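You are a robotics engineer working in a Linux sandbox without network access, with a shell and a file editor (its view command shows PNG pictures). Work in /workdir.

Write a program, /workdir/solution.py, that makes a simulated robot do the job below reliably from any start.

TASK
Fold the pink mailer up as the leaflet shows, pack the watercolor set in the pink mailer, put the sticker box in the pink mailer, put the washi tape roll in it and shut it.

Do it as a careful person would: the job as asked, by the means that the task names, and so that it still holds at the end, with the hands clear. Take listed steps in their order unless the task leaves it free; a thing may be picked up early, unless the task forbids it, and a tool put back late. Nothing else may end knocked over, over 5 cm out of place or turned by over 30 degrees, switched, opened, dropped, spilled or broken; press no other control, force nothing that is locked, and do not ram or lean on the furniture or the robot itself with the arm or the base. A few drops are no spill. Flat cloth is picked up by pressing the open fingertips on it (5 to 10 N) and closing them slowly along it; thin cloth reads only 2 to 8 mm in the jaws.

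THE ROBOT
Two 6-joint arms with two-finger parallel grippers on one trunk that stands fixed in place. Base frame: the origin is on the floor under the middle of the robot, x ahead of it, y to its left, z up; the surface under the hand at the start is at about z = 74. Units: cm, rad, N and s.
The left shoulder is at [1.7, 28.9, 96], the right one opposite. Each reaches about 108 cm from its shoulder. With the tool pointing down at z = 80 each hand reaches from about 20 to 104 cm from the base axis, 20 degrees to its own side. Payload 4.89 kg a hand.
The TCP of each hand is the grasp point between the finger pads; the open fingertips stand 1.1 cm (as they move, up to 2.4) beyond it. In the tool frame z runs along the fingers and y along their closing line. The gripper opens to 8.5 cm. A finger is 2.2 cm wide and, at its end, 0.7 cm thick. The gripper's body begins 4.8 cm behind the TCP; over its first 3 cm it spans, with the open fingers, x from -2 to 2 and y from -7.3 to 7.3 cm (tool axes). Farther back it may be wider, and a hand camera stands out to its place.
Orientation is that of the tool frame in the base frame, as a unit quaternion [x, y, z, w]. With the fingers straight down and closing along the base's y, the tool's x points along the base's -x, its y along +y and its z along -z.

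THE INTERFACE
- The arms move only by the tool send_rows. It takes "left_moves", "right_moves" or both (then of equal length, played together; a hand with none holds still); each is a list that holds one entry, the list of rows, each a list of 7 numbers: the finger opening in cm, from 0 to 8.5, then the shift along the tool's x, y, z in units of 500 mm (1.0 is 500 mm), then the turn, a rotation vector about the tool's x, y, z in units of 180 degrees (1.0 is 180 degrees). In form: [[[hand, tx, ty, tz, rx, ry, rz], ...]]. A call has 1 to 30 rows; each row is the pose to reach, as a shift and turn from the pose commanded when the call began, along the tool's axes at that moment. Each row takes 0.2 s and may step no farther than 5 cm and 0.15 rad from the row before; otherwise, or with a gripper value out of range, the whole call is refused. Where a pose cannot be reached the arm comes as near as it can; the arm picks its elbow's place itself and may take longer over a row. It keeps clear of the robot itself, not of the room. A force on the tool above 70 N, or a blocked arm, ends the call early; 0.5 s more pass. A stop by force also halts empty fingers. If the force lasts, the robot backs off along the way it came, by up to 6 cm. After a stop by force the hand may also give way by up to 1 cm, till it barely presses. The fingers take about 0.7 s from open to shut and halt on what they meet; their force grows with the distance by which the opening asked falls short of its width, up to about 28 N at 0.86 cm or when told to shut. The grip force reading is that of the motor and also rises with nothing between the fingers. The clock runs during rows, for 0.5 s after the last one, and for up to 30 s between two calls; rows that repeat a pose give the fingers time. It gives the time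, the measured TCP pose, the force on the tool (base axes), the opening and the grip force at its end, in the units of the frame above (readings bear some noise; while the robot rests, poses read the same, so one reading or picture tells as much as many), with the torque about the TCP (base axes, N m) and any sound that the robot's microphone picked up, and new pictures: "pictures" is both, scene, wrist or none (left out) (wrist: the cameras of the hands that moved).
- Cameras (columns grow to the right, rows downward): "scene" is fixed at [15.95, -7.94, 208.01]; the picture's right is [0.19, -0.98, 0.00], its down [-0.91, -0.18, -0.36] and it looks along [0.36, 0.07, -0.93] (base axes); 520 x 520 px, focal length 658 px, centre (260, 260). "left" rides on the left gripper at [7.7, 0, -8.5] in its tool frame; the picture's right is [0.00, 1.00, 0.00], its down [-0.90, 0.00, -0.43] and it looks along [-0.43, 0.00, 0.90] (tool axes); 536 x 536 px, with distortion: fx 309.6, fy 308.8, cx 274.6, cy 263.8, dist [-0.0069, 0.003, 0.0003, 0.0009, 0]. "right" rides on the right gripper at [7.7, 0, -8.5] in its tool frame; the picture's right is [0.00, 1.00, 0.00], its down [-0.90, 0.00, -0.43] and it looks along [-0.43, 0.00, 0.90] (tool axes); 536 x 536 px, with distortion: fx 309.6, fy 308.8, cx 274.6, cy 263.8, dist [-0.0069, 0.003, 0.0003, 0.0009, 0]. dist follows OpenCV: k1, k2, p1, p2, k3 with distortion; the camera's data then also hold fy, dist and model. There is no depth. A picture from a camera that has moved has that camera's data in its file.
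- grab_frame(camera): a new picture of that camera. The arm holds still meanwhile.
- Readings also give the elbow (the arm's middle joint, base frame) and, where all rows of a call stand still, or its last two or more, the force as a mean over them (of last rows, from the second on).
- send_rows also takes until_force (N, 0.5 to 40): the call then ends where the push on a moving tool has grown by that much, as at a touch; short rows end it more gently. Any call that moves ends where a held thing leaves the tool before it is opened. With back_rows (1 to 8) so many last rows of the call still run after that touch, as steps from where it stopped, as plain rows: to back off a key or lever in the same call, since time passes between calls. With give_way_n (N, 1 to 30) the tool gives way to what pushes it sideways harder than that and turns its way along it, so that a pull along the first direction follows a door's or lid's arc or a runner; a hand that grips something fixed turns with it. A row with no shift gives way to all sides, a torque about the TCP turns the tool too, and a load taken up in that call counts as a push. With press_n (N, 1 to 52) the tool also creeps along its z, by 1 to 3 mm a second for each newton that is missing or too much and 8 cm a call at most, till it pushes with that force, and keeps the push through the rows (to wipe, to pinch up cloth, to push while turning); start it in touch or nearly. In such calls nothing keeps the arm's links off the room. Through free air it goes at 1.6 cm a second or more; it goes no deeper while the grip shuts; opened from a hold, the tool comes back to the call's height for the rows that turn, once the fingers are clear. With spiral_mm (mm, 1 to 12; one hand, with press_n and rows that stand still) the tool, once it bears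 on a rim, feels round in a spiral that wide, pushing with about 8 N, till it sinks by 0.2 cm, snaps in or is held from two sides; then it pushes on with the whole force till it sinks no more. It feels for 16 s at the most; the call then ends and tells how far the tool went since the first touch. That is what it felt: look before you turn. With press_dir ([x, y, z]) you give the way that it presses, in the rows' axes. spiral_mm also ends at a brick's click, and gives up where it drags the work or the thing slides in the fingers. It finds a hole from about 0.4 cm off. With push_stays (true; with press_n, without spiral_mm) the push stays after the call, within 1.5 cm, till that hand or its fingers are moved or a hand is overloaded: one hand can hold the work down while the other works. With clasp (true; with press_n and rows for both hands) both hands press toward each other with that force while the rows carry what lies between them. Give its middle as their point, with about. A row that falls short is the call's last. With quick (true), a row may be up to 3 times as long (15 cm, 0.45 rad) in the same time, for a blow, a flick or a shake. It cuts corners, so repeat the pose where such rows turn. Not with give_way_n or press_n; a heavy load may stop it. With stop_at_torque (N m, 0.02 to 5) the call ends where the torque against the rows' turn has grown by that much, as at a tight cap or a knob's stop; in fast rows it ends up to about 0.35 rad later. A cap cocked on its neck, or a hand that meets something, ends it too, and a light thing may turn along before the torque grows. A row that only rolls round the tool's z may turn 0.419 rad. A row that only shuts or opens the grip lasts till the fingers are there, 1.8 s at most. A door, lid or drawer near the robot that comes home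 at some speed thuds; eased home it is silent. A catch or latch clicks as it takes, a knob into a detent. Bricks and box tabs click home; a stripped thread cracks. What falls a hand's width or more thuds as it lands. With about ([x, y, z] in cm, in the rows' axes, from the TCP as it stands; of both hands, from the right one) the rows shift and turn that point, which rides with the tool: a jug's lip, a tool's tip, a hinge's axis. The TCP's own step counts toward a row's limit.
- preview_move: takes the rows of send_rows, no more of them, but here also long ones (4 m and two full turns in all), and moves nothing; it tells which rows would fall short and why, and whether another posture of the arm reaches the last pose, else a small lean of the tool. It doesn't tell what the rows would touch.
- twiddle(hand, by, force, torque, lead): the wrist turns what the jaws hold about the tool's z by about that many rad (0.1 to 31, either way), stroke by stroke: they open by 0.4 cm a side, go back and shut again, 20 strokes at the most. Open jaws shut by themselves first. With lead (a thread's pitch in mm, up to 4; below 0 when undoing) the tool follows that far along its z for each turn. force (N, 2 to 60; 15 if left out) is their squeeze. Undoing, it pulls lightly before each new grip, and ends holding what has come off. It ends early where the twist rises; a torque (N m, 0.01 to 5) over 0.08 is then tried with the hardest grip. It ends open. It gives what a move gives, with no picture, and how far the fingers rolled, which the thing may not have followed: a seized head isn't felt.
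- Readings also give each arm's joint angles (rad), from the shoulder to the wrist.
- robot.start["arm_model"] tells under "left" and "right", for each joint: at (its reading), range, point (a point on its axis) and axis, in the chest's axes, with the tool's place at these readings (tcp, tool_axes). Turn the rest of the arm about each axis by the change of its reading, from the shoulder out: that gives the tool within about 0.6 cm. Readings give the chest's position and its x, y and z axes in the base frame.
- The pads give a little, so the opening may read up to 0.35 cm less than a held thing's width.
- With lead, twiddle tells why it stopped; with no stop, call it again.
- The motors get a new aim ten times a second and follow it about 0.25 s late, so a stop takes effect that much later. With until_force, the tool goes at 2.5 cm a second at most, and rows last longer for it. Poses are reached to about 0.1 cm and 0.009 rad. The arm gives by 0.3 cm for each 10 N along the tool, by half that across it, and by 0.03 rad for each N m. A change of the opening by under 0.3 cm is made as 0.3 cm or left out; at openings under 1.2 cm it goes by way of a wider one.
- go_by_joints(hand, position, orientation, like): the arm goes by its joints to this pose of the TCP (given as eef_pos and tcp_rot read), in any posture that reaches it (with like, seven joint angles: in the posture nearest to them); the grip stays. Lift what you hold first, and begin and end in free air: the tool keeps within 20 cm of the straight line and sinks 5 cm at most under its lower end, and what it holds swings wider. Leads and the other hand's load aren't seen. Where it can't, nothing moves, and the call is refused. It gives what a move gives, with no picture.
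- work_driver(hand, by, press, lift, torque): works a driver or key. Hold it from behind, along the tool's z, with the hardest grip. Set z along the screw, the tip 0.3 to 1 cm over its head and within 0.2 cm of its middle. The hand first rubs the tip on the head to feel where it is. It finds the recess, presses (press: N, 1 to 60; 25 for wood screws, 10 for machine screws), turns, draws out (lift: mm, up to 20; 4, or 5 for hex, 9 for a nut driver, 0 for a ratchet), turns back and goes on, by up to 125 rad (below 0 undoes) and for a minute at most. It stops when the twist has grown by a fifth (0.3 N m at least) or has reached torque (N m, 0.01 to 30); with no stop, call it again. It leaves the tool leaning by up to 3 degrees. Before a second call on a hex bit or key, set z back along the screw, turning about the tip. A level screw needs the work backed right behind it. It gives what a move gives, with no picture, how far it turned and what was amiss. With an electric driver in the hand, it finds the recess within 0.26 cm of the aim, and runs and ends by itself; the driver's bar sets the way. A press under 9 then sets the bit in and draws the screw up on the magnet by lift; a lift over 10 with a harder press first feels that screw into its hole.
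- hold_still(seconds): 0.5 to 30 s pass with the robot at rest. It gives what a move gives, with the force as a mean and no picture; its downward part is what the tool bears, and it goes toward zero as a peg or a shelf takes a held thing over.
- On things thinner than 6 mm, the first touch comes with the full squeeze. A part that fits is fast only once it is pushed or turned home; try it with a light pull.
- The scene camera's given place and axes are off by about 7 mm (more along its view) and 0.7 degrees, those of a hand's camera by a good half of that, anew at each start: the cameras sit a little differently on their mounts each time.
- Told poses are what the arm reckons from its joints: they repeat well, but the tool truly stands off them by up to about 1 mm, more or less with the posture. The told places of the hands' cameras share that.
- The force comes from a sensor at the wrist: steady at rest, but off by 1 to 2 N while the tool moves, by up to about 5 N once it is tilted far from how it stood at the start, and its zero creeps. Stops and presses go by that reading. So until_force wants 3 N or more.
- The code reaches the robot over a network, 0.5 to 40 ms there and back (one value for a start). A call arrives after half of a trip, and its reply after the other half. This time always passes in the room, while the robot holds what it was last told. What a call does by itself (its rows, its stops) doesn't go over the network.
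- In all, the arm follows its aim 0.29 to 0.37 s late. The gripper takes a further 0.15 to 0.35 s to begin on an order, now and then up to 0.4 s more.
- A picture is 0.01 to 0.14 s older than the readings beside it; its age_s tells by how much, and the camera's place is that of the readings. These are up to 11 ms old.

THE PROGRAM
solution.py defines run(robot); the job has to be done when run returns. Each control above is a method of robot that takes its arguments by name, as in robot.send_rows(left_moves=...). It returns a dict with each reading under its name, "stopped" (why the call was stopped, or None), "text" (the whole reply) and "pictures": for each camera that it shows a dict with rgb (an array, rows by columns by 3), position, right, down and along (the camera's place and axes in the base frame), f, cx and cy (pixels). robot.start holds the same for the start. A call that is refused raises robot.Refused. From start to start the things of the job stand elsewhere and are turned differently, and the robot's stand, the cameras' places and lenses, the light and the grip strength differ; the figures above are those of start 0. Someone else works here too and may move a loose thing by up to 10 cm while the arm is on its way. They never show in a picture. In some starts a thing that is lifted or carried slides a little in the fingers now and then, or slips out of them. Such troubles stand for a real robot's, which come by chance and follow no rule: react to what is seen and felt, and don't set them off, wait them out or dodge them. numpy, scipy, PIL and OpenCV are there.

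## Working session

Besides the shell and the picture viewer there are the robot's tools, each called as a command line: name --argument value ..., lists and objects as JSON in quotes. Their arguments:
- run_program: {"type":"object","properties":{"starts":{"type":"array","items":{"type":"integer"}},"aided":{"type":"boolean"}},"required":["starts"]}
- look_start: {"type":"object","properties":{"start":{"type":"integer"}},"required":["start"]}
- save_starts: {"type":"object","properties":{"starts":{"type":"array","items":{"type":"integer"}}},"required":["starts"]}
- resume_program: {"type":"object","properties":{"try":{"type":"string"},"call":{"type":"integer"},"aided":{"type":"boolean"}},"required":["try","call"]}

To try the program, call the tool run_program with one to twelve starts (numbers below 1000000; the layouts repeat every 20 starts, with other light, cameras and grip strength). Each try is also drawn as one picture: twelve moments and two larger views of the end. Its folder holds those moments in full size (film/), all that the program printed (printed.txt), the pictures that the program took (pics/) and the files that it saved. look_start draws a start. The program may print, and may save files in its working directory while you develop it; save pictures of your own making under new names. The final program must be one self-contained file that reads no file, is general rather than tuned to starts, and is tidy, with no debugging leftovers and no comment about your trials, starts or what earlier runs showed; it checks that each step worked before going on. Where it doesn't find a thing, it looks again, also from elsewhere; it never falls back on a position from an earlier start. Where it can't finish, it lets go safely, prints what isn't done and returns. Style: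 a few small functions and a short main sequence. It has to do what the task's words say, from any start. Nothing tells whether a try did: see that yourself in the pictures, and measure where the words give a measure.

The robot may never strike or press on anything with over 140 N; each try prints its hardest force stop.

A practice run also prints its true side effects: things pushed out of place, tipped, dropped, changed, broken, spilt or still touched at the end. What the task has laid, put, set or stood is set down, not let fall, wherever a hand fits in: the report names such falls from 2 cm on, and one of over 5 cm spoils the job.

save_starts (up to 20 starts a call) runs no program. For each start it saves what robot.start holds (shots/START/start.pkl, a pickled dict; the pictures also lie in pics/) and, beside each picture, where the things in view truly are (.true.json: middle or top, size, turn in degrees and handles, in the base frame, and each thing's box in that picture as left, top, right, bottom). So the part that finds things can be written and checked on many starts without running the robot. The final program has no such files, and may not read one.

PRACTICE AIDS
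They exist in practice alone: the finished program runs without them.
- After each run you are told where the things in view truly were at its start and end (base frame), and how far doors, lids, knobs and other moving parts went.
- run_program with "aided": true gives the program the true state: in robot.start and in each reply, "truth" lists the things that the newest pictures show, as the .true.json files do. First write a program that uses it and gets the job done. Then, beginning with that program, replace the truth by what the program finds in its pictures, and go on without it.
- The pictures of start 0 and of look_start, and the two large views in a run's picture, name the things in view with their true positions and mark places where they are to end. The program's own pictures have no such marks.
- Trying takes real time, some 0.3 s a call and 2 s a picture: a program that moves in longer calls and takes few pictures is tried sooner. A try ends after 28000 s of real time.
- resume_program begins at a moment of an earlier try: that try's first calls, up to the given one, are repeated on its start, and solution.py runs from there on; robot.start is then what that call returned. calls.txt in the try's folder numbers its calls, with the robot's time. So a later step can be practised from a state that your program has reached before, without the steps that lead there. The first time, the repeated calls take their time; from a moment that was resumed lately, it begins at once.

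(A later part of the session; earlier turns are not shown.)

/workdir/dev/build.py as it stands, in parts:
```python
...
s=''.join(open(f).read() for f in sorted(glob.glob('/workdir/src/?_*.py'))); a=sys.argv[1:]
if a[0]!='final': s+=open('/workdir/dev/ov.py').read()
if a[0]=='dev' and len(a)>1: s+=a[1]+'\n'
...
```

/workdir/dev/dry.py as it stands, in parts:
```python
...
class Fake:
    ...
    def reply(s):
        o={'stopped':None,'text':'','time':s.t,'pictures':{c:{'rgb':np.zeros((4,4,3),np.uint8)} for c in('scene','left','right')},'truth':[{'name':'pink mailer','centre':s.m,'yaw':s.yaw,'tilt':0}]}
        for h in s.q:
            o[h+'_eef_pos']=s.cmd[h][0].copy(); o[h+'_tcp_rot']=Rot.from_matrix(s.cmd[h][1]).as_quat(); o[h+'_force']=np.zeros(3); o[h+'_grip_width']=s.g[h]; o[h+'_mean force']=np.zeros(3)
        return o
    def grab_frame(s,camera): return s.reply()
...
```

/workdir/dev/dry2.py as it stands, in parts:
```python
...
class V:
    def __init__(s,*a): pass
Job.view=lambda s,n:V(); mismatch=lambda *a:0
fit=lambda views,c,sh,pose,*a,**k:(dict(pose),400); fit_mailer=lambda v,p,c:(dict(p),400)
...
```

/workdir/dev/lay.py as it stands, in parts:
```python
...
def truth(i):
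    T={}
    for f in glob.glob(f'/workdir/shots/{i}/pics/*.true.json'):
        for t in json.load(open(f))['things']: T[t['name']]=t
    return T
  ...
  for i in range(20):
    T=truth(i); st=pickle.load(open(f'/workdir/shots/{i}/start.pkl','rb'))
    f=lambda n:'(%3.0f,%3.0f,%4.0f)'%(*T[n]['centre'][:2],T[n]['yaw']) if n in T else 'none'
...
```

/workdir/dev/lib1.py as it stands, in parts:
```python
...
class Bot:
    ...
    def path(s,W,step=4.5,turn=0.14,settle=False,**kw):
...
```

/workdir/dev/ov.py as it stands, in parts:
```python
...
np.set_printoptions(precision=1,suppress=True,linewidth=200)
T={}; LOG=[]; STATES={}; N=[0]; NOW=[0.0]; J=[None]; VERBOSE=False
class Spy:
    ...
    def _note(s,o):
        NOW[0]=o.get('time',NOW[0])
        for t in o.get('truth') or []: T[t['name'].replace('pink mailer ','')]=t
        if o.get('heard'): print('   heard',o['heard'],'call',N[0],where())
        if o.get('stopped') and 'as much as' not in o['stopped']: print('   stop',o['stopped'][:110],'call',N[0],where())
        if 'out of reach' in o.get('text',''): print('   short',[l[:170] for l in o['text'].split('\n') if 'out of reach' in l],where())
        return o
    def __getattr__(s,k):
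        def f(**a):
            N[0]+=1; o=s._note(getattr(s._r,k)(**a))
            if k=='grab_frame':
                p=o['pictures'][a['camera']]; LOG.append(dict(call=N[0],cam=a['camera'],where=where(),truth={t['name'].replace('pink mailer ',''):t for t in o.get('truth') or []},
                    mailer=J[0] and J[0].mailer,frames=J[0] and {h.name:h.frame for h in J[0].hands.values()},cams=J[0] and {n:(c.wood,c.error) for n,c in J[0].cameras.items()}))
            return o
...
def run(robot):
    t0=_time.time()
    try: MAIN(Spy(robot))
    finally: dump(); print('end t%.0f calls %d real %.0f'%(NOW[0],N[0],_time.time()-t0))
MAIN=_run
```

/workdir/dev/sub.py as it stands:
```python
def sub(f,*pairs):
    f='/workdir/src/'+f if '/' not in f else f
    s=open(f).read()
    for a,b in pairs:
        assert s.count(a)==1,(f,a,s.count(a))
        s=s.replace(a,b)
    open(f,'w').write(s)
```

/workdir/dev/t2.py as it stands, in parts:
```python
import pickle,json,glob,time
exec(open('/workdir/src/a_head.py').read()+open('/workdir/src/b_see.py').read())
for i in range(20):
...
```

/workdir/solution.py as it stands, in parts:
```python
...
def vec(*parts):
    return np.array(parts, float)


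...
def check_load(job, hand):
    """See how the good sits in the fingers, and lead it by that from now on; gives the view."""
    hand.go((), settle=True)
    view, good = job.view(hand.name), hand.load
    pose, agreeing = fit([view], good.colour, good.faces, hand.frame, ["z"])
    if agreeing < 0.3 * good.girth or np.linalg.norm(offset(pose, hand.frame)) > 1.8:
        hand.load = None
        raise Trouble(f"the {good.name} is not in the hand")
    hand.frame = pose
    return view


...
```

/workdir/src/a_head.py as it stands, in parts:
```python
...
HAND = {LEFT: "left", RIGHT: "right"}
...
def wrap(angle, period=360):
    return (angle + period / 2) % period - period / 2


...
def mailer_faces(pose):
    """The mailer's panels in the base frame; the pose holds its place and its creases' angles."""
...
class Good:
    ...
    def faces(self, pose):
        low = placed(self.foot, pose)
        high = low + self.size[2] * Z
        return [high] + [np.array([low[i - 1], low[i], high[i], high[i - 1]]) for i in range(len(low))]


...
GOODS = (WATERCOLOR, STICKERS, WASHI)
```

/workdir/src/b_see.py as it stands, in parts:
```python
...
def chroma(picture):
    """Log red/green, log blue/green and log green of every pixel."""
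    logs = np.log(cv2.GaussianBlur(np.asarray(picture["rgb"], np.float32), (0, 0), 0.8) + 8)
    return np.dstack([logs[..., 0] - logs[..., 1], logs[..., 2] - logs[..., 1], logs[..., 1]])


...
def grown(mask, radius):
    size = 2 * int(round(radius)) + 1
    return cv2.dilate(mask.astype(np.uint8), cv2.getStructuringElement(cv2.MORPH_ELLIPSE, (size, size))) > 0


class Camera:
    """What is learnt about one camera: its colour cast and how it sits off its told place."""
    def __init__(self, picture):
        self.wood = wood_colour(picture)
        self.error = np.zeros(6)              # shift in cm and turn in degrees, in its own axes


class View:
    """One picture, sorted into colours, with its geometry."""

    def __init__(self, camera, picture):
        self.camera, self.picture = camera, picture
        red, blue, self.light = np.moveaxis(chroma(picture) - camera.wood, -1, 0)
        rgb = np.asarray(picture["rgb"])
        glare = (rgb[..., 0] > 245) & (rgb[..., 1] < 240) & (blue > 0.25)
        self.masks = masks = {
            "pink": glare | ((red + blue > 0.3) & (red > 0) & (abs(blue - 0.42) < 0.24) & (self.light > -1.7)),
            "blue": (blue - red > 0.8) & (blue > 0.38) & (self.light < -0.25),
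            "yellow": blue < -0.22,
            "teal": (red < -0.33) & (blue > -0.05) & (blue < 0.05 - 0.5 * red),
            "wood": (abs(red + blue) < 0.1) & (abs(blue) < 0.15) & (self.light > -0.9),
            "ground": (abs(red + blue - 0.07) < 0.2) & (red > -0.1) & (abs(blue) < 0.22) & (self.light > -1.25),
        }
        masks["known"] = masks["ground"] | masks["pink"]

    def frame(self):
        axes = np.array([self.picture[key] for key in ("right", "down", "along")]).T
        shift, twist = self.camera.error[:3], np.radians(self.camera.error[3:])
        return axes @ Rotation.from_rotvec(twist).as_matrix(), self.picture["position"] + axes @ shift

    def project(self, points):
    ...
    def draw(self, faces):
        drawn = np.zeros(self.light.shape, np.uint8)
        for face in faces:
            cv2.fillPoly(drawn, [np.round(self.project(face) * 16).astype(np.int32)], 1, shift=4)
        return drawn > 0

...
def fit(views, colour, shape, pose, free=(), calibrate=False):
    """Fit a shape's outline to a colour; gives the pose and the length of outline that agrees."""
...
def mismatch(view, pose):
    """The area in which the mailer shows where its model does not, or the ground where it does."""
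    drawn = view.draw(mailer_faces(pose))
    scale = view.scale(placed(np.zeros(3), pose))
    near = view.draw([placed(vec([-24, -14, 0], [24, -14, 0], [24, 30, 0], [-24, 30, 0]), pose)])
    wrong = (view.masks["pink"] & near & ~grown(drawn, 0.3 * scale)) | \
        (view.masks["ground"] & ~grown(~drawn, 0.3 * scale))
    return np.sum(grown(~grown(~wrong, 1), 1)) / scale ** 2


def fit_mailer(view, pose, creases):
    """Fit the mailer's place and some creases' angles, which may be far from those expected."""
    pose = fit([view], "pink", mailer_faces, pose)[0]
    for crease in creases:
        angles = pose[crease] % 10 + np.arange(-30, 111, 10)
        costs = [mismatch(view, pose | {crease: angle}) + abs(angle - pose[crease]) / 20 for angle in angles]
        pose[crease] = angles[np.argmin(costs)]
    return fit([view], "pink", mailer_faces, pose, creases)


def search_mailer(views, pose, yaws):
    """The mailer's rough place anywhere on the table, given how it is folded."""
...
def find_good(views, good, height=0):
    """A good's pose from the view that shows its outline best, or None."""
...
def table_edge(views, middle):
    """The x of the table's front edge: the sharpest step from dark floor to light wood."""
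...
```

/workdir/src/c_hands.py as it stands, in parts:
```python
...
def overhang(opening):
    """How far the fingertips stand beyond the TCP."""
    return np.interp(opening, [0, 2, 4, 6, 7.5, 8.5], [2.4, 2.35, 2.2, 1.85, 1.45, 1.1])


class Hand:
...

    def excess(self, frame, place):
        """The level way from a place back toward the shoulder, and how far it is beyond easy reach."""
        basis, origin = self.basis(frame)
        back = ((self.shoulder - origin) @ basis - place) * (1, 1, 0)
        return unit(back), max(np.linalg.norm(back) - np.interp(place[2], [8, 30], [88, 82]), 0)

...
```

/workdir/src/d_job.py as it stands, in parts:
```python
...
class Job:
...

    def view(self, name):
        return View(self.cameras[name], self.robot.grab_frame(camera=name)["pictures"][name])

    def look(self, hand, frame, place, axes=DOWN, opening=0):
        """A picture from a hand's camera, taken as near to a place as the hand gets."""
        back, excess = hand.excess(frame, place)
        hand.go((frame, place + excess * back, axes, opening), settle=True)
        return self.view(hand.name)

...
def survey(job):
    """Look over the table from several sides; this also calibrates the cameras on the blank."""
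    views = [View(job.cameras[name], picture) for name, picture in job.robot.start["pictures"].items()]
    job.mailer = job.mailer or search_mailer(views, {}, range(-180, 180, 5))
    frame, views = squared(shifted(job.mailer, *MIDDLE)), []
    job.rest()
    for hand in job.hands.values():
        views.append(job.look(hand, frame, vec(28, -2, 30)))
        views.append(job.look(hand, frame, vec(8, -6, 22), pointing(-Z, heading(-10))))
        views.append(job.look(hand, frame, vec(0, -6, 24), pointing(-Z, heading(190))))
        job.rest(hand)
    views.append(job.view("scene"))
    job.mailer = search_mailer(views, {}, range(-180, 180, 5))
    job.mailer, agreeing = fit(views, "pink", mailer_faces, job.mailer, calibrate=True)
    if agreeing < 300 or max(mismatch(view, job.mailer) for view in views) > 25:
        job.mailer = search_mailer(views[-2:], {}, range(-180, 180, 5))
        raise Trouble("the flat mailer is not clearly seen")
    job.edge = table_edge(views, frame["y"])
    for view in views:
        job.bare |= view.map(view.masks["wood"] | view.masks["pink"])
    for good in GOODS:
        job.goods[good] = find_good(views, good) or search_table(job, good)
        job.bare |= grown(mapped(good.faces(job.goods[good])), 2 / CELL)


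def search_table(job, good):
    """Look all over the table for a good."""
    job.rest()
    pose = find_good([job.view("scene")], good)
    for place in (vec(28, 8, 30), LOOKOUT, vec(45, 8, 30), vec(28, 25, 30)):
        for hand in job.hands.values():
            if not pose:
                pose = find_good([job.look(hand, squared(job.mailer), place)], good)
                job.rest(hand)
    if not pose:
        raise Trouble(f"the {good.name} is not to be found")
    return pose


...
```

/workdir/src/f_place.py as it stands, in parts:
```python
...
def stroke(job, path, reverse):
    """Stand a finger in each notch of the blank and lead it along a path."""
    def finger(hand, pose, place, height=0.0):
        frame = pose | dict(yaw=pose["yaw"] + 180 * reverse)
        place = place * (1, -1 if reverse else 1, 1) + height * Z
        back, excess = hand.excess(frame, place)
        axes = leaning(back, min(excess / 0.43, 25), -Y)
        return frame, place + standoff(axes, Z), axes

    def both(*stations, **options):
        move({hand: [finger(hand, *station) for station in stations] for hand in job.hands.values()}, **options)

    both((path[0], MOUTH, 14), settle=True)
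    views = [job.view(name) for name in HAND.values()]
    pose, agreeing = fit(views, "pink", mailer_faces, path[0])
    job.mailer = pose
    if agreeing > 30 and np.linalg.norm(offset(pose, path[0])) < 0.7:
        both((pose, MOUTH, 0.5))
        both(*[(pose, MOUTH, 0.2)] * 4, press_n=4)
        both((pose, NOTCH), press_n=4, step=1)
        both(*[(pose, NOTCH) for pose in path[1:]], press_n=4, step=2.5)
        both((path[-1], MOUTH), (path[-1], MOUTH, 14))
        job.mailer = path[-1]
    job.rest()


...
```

View /workdir/v/m.png

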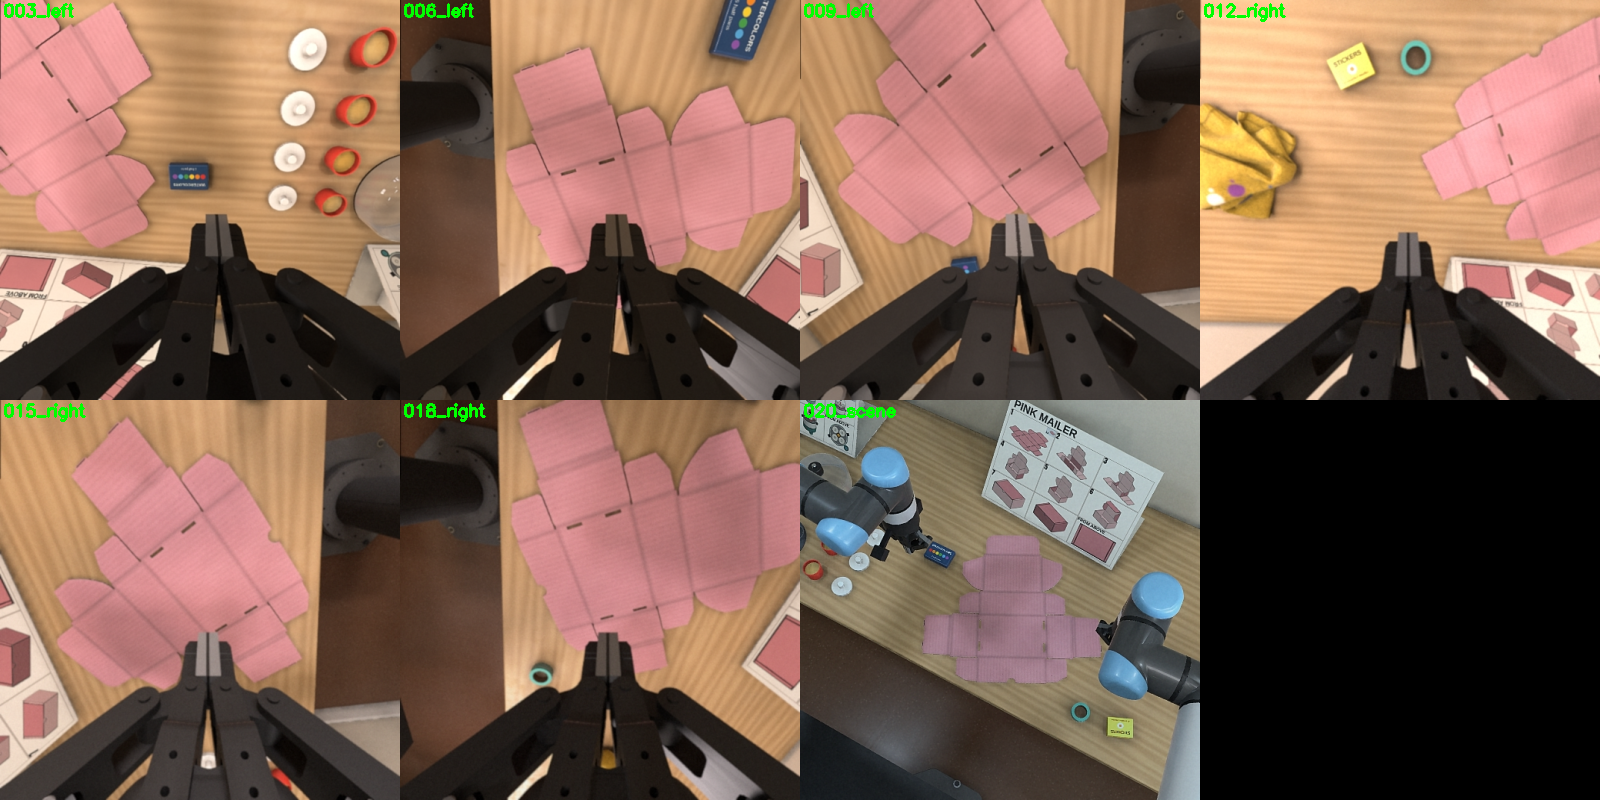

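```bash
cd /workdir/dev; cat > off.py <<'E'
"""offline helpers: load(run) -> list of log entries with .view"""
import glob,json,pickle,time,sys,os
exec(compile(''.join(open(f).read() for f in sorted(glob.glob('/workdir/src/?_*.py'))),'prog','exec'))
np.set_printoptions(precision=2,suppress=True,linewidth=200)
def pic(f):
    p=json.load(open(f[:-4]+'.json')); p={k:np.array(v) if isinstance(v,list) else v for k,v in p.items()}; p['rgb']=cv2.imread(f)[:,:,::-1]; return p
def load(run):
    d=glob.glob(f'/workdir/runs/{int(run):03d}*')[0]; L=pickle.load(open(d+'/log.pkl','rb')); F=[f for f in sorted(glob.glob(d+'/pics/*.png'),key=lambda f:int(os.path.basename(f).split('_')[0]))]
    F=F[len(F)-len(L):]
    for e,f in zip(L,F): assert f.endswith(e['cam']+'.png'),(f,e['cam']); e['file']=f
    return L
def cams(e):
    C={}
    for n,(w,er) in e['cams'].items(): c=C[n]=Camera.__new__(Camera); c.wood,c.error=w,er
    return C
def view(e,C=None): return View((C or cams(e))[e['cam']],pic(e['file']))
NAMES={'back':'back wall','front':'front wall','lid':'lid','flap':'tuck flap'}
for _s,_n in HAND.items(): NAMES.update({('back ear',_s):_n+' back ear',('front ear',_s):_n+' front ear',('outer',_s):_n+' outer wall',('top',_s):_n+' wall top',('inner',_s):_n+' inner wall',('wing',_s):_n+' lid wing'})
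def true(e,name='pink mailer'):
    t=e['truth'].get(name)
    if not t: return None
    p=dict(x=t['centre'][0],y=t['centre'][1],yaw=t['yaw'])
    if name=='pink mailer': p|={k:e['truth'][n]['now'] if n in e['truth'] else (e['mailer'] or {}).get(k,0) for k,n in NAMES.items()}
    return p
def d(p,q,per=360): return '(%.2f %.2f %.1f)'%(p['x']-q['x'],p['y']-q['y'],wrap(p['yaw']-q['yaw'],per)) if p and q else '?'
def show(v,faces=(),masks=True):
    im=np.ascontiguousarray(np.asarray(v.picture['rgb'])[:,:,::-1]).copy()
    if masks:
        im[~v.masks['known']]//=2
        for k,c in (('ground',(0,140,0)),('pink',(255,0,255)),('blue',(255,0,0)),('yellow',(0,255,255)),('teal',(255,255,0))): im[v.masks[k]]=0.65*im[v.masks[k]]+0.35*np.array(c)
    for f in faces: cv2.polylines(im,[np.round(v.project(f)*16).astype(np.int32)],True,(255,255,255),1,cv2.LINE_AA,4)
    return im
def mont(ims,n=3,sz=500,out='/workdir/v/m.png'):
    L=[cv2.resize(i,(sz,sz),interpolation=cv2.INTER_AREA) for i in ims]
    while len(L)%n: L.append(L[0]*0)
    cv2.imwrite(out,np.vstack([np.hstack(L[i:i+n]) for i in range(0,len(L),n)]))
E
python3 - <<'E'
exec(open('off.py').read())
L=load(36)[:7]; C=cams(L[0]); t=time.time(); V=[view(e,C) for e in L]; print('views',time.time()-t)
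t=time.time(); p=search_mailer(V,{},range(-180,180,5)); print(p,time.time()-t)
t=time.time(); p,ag=fit(V,'pink',mailer_faces,p,calibrate=True); print(p,ag,time.time()-t,[c.error for c in C.values()])
t=time.time(); print([round(mismatch(v,p)) for v in V],time.time()-t); print(table_edge(V,0))
for g in GOODS:
    t=time.time(); q=find_good(V,g); print(d(q,true(L[-1],g.name),180),time.time()-t)
mont([show(v,mailer_faces(p)) for v in V],4,400)
E
```

```text
views 0.24052953720092773
{'x': np.float64(57.0), 'y': np.float64(-1.0), 'yaw': -65} 0.33257412910461426
{'x': np.float64(56.9990310183171), 'y': np.float64(-1.783777113753694), 'yaw': np.float64(-63.10208989358493)} 890.4000000000001 1.6285109519958496 [array([ 0.04,  0.65,  0.59,  0.19,  0.05, -0.33]), array([ 0.01, -0.69, -0.92, -0.13, -0.47, -0.22]), array([-0.52,  0.63,  0.2 , -0.05, -0.13, -0.42])]
[12, 42, 2, 16, 5, 19, 33] 0.0236208438873291
39.72446322679104
(-0.04 0.01 0.1) 0.15864038467407227
(-0.19 0.21 0.3) 0.12605834007263184
(0.05 -0.01 64.0) 0.15582895278930664
```

View /workdir/v/m.png

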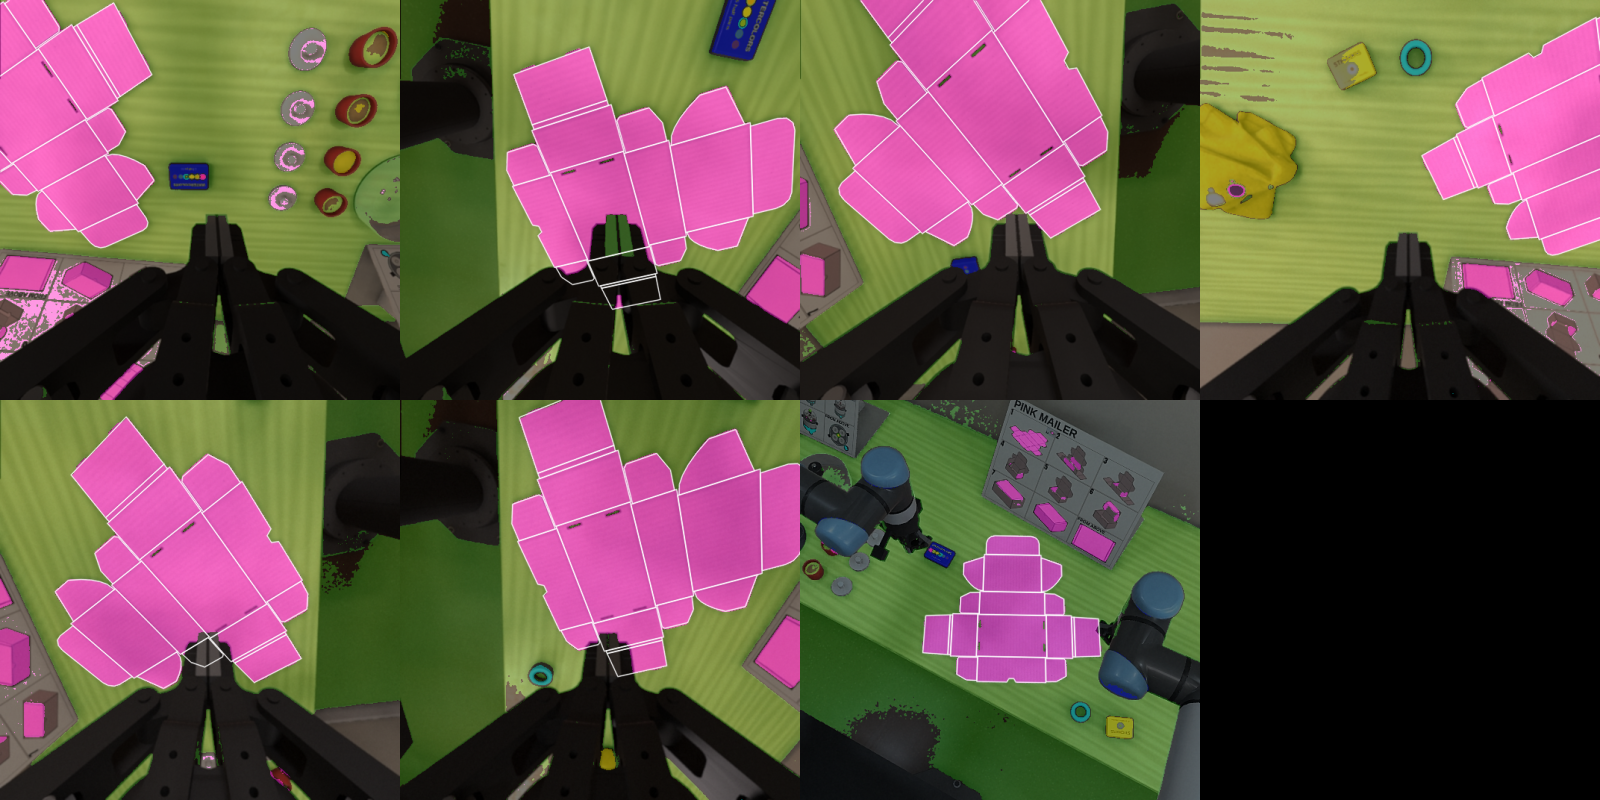

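```bash
cd /workdir/dev; cat > cs2.py <<'E'
exec(open('off.py').read()); import lay
import matplotlib; matplotlib.use('Agg'); import matplotlib.pyplot as plt
P={k:[] for k in('blue','yellow','teal','wood','pink')}
def add(v,TT,mail):
    ch=chroma(v.picture)-v.camera.wood
    if mail:
        m=~grown(~v.draw(mailer_faces(mail)),8); P['pink'].append(ch[m][::40])
        m=grown(v.draw(mailer_faces(mail)),35)&~grown(v.draw(mailer_faces(mail)),10)&(v.light>-0.6); P['wood'].append(ch[m][::20])
    for g in GOODS:
        if g.name in TT:
            t=TT[g.name]; m=~grown(~v.draw(g.faces(dict(x=t['centre'][0],y=t['centre'][1],yaw=t['yaw']))),4); P[g.colour].append(ch[m][::3])
for i in range(20):
    st=pickle.load(open(f'/workdir/shots/{i}/start.pkl','rb')); TT=lay.truth(i); V=[View(Camera(p),p) for p in st['pictures'].values()]
    m=TT['pink mailer']; p,_=fit(V,'pink',mailer_faces,dict(x=m['centre'][0],y=m['centre'][1],yaw=m['yaw']),calibrate=True)
    for v in V: add(v,TT,dict(x=m['centre'][0],y=m['centre'][1],yaw=m['yaw']))
L=load(36); C=cams(L[-1])
for e in L[:7]: add(view(e,C),e['truth'],true(e))
fig,ax=plt.subplots(1,2,figsize=(15,7.5))
for k,c in (('pink','m'),('blue','b'),('teal','c'),('yellow','gold'),('wood','saddlebrown')):
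    A=np.vstack(P[k]); A=A[np.random.rand(len(A))<15000/len(A)]
    for a,sel in zip(ax,(A[:,2]<0.1,A[:,2]>=0.1)): a.scatter(A[sel,0],A[sel,1],s=1,c=c,alpha=0.35)
for a in ax: a.set_xlim(-1.2,0.5); a.set_ylim(-1,1.1); a.grid()
plt.tight_layout(); plt.savefig('/workdir/v/m.png',dpi=90)
E
python3 cs2.py
```

```text
Traceback (most recent call last):
  File "/workdir/dev/cs2.py", line 2, in <module>
    import matplotlib; matplotlib.use('Agg'); import matplotlib.pyplot as plt
    ^^^^^^^^^^^^^^^^^
ModuleNotFoundError: No module named 'matplotlib'
```

View /workdir/v/m.png

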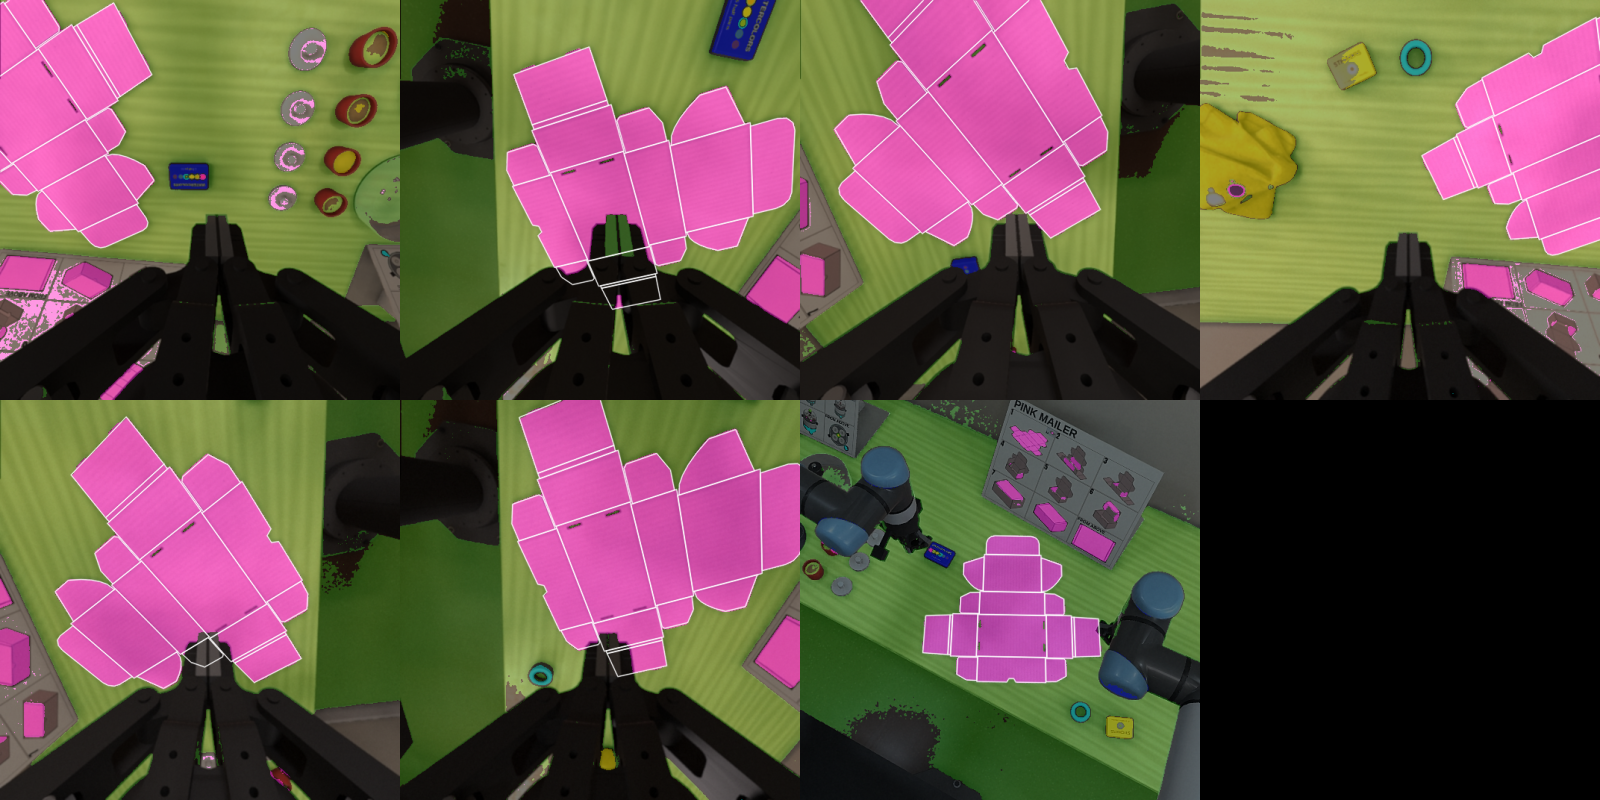

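```bash
cd /workdir/dev; python3 - <<'E'
s=open('cs2.py').read().replace("import matplotlib; matplotlib.use('Agg'); import matplotlib.pyplot as plt\n","")
s=s[:s.index('fig,ax')]+'''ims=[np.full((630,510,3),255,np.uint8) for _ in range(2)]
px=lambda r,b:(np.clip((r+1.2)*300,0,509).astype(int),np.clip((1.1-b)*300,0,629).astype(int))
for im in ims:
    for r in np.arange(-1.2,0.5,0.2): x,_=px(np.array(r),np.array(0.)); im[:,x]=200; cv2.putText(im,'%.1f'%r,(int(x),625),0,0.4,(0,0,0))
    for b in np.arange(-1,1.1,0.2): _,y=px(np.array(0.),np.array(b)); im[y]=200; cv2.putText(im,'%.1f'%b,(0,int(y)),0,0.4,(0,0,0))
for k,c in (('pink',(255,0,255)),('blue',(255,0,0)),('teal',(200,200,0)),('yellow',(0,190,230)),('wood',(20,60,130))):
    A=np.vstack(P[k]); A=A[np.random.rand(len(A))<15000/len(A)]
    for im,sel in zip(ims,(A[:,2]<0.1,A[:,2]>=0.1)): x,y=px(A[sel,0],A[sel,1]); im[y,x]=c
cv2.imwrite('/workdir/v/m.png',np.hstack(ims))
'''
open('cs2.py','w').write(s)
E
python3 cs2.py
```

```text
(no output)
```

View /workdir/v/m.png

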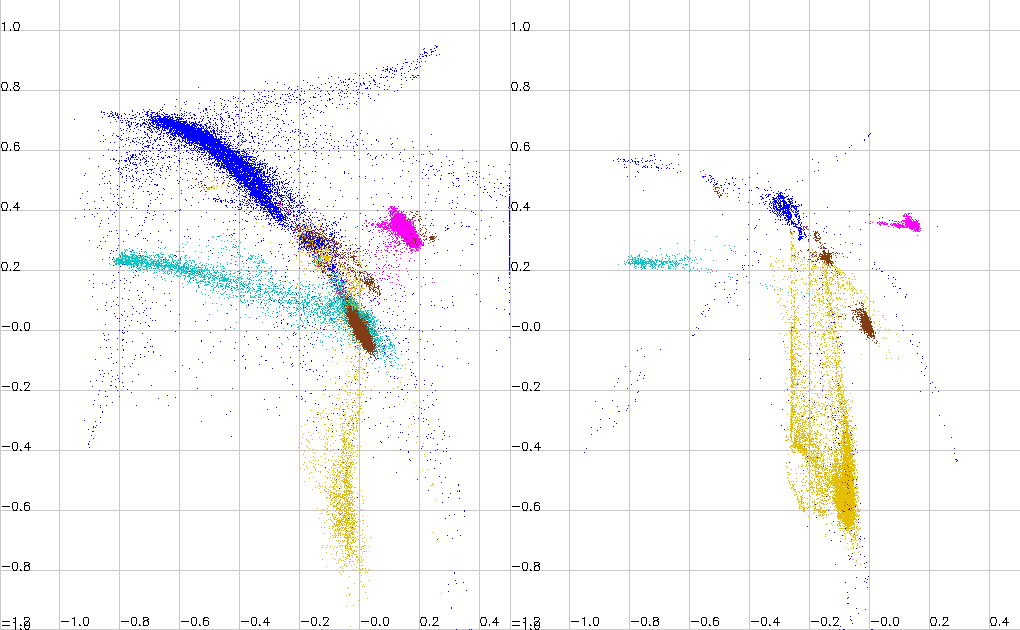

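```bash
cd /workdir/dev; python3 - <<'E'
from sub import sub
s=open('/workdir/src/b_see.py').read()
a=s.index('    def __init__(self, camera, picture):'); b=s.index('    def frame(self):')
s=s[:a]+'''    def __init__(self, camera, picture, fingers=()):
        self.camera, self.picture, self.fingers = camera, picture, fingers
        red, blue, self.light = np.moveaxis(chroma(picture) - camera.wood, -1, 0)
        rgb = np.asarray(picture["rgb"])
        glare = rgb[..., 0] > 245
        yellow = (blue + 0.7 * red < -0.24) & (red > -0.33)
        wood = ((abs(red + blue) < 0.1) | glare) & (abs(blue) < 0.15) & (self.light > -0.9) & ~yellow
        dull = (abs(red + blue - 0.07) < 0.2) & (red > -0.1) & (abs(blue) < 0.22) & (self.light > -1.25)
        pink = (red + blue > 0.3) & (red > 0) & (abs(blue - 0.42) < 0.24) & (self.light > -1.7)
        pink |= glare & (rgb[..., 1] < 240) & (blue > 0.25) & (red + blue > 0.2)
        self.masks = {
            "pink": pink, "yellow": yellow, "wood": wood, "ground": wood | dull, "known": wood | dull | pink,
            "blue": (blue - red > 0.8) & (blue > 0.38) & (self.light < -0.25),
            "teal": (red < -0.33) & (blue > -0.05) & (blue < 0.05 - 0.5 * red),
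        }

'''+s[b:]
a=s.index('    near = view.draw([placed'); b=s.index('def fit_mailer')
s=s[:a]+'''    labels = cv2.connectedComponents(view.masks["pink"].astype(np.uint8))[1]
    joined = np.isin(labels, labels[drawn & view.masks["pink"]])
    wrong = (joined & ~grown(drawn, 0.3 * scale)) | (view.masks["ground"] & ~grown(~drawn, 0.3 * scale))
    return np.sum(grown(~grown(~wrong | view.draw(view.fingers), 1), 1)) / scale ** 2


'''+s[b:]
open('/workdir/src/b_see.py','w').write(s)
sub('d_job.py',('''    def view(self, name):
        return View(self.cameras[name], self.robot.grab_frame(camera=name)["pictures"][name])
''','''    def view(self, hand=None):
        """A new picture from a hand's camera, or from the one over the scene."""
        name = hand.name if hand else "scene"
        picture = self.robot.grab_frame(camera=name)["pictures"][name]
        return View(self.cameras[name], picture, [hand.fingers()] if hand else [])
'''),('return self.view(hand.name)','return self.view(hand)'),('views.append(job.view("scene"))','views.append(job.view())'),('find_good([job.view("scene")]','find_good([job.view()]'))
sub('e_goods.py',('job.view(hand.name)','job.view(hand)'))
sub('f_place.py',('job.view(name) for name in HAND.values()','job.view(hand) for hand in job.hands.values()'))
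sub('c_hands.py',('''    def excess(self''','''    def fingers(self):
        """The face that the fingers turn to the hand's camera."""
        half, end = self.opening / 2 + 1.4, overhang(self.opening) + 0.3
        return self.tcp + vec([1.1, -half, -4], [1.1, -half, end], [1.1, half, end], [1.1, half, -4]) @ self.axes.T

    def excess(self'''))
sub('/workdir/dev/ov.py',("N[0]+=1; o=s._note(getattr(s._r,k)(**a))","N[0]+=1; t0=_time.time(); o=s._note(getattr(s._r,k)(**a)); REAL[k]=REAL.get(k,0)+_time.time()-t0"),
("T={}; LOG=[]","REAL={}; T={}; LOG=[]"),("_time.time()-t0))\nMAIN","_time.time()-t0),{k:round(v) for k,v in REAL.items()})\nMAIN"),
("frames=J[0] and {h.name:h.frame for h in J[0].hands.values()}","fingers=J[0] and {h.name:h.fingers() for h in J[0].hands.values()},frames=J[0] and {h.name:h.frame for h in J[0].hands.values()}"))
sub('/workdir/dev/off.py',("pic(e['file']))","pic(e['file']),[e['fingers'][e['cam']]] if e['cam'] in e.get('fingers',{}) else [])"))
sub('/workdir/dev/dry2.py',("lambda s,n:V()","lambda s,n=None:V()"))
E
python3 - <<'E'
exec(open('/workdir/dev/off.py').read())
L=load(36)[:7]; C=cams(L[0]); V=[view(e,C) for e in L]
p,ag=fit(V,'pink',mailer_faces,search_mailer(V,{},range(-180,180,5)),calibrate=True)
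print([round(mismatch(v,p)) for v in V],table_edge(V,0),[d(find_good(V,g),true(L[-1],g.name),180) for g in GOODS])
E
./build.py dev 'VERBOSE=True'
```

```text
[0, 25, 2, 0, 0, 0, 1] 39.724694636068214 ['(-0.04 0.01 0.1)', '(-0.19 0.05 1.0)', '(0.05 -0.01 64.0)']
1248 lines
```

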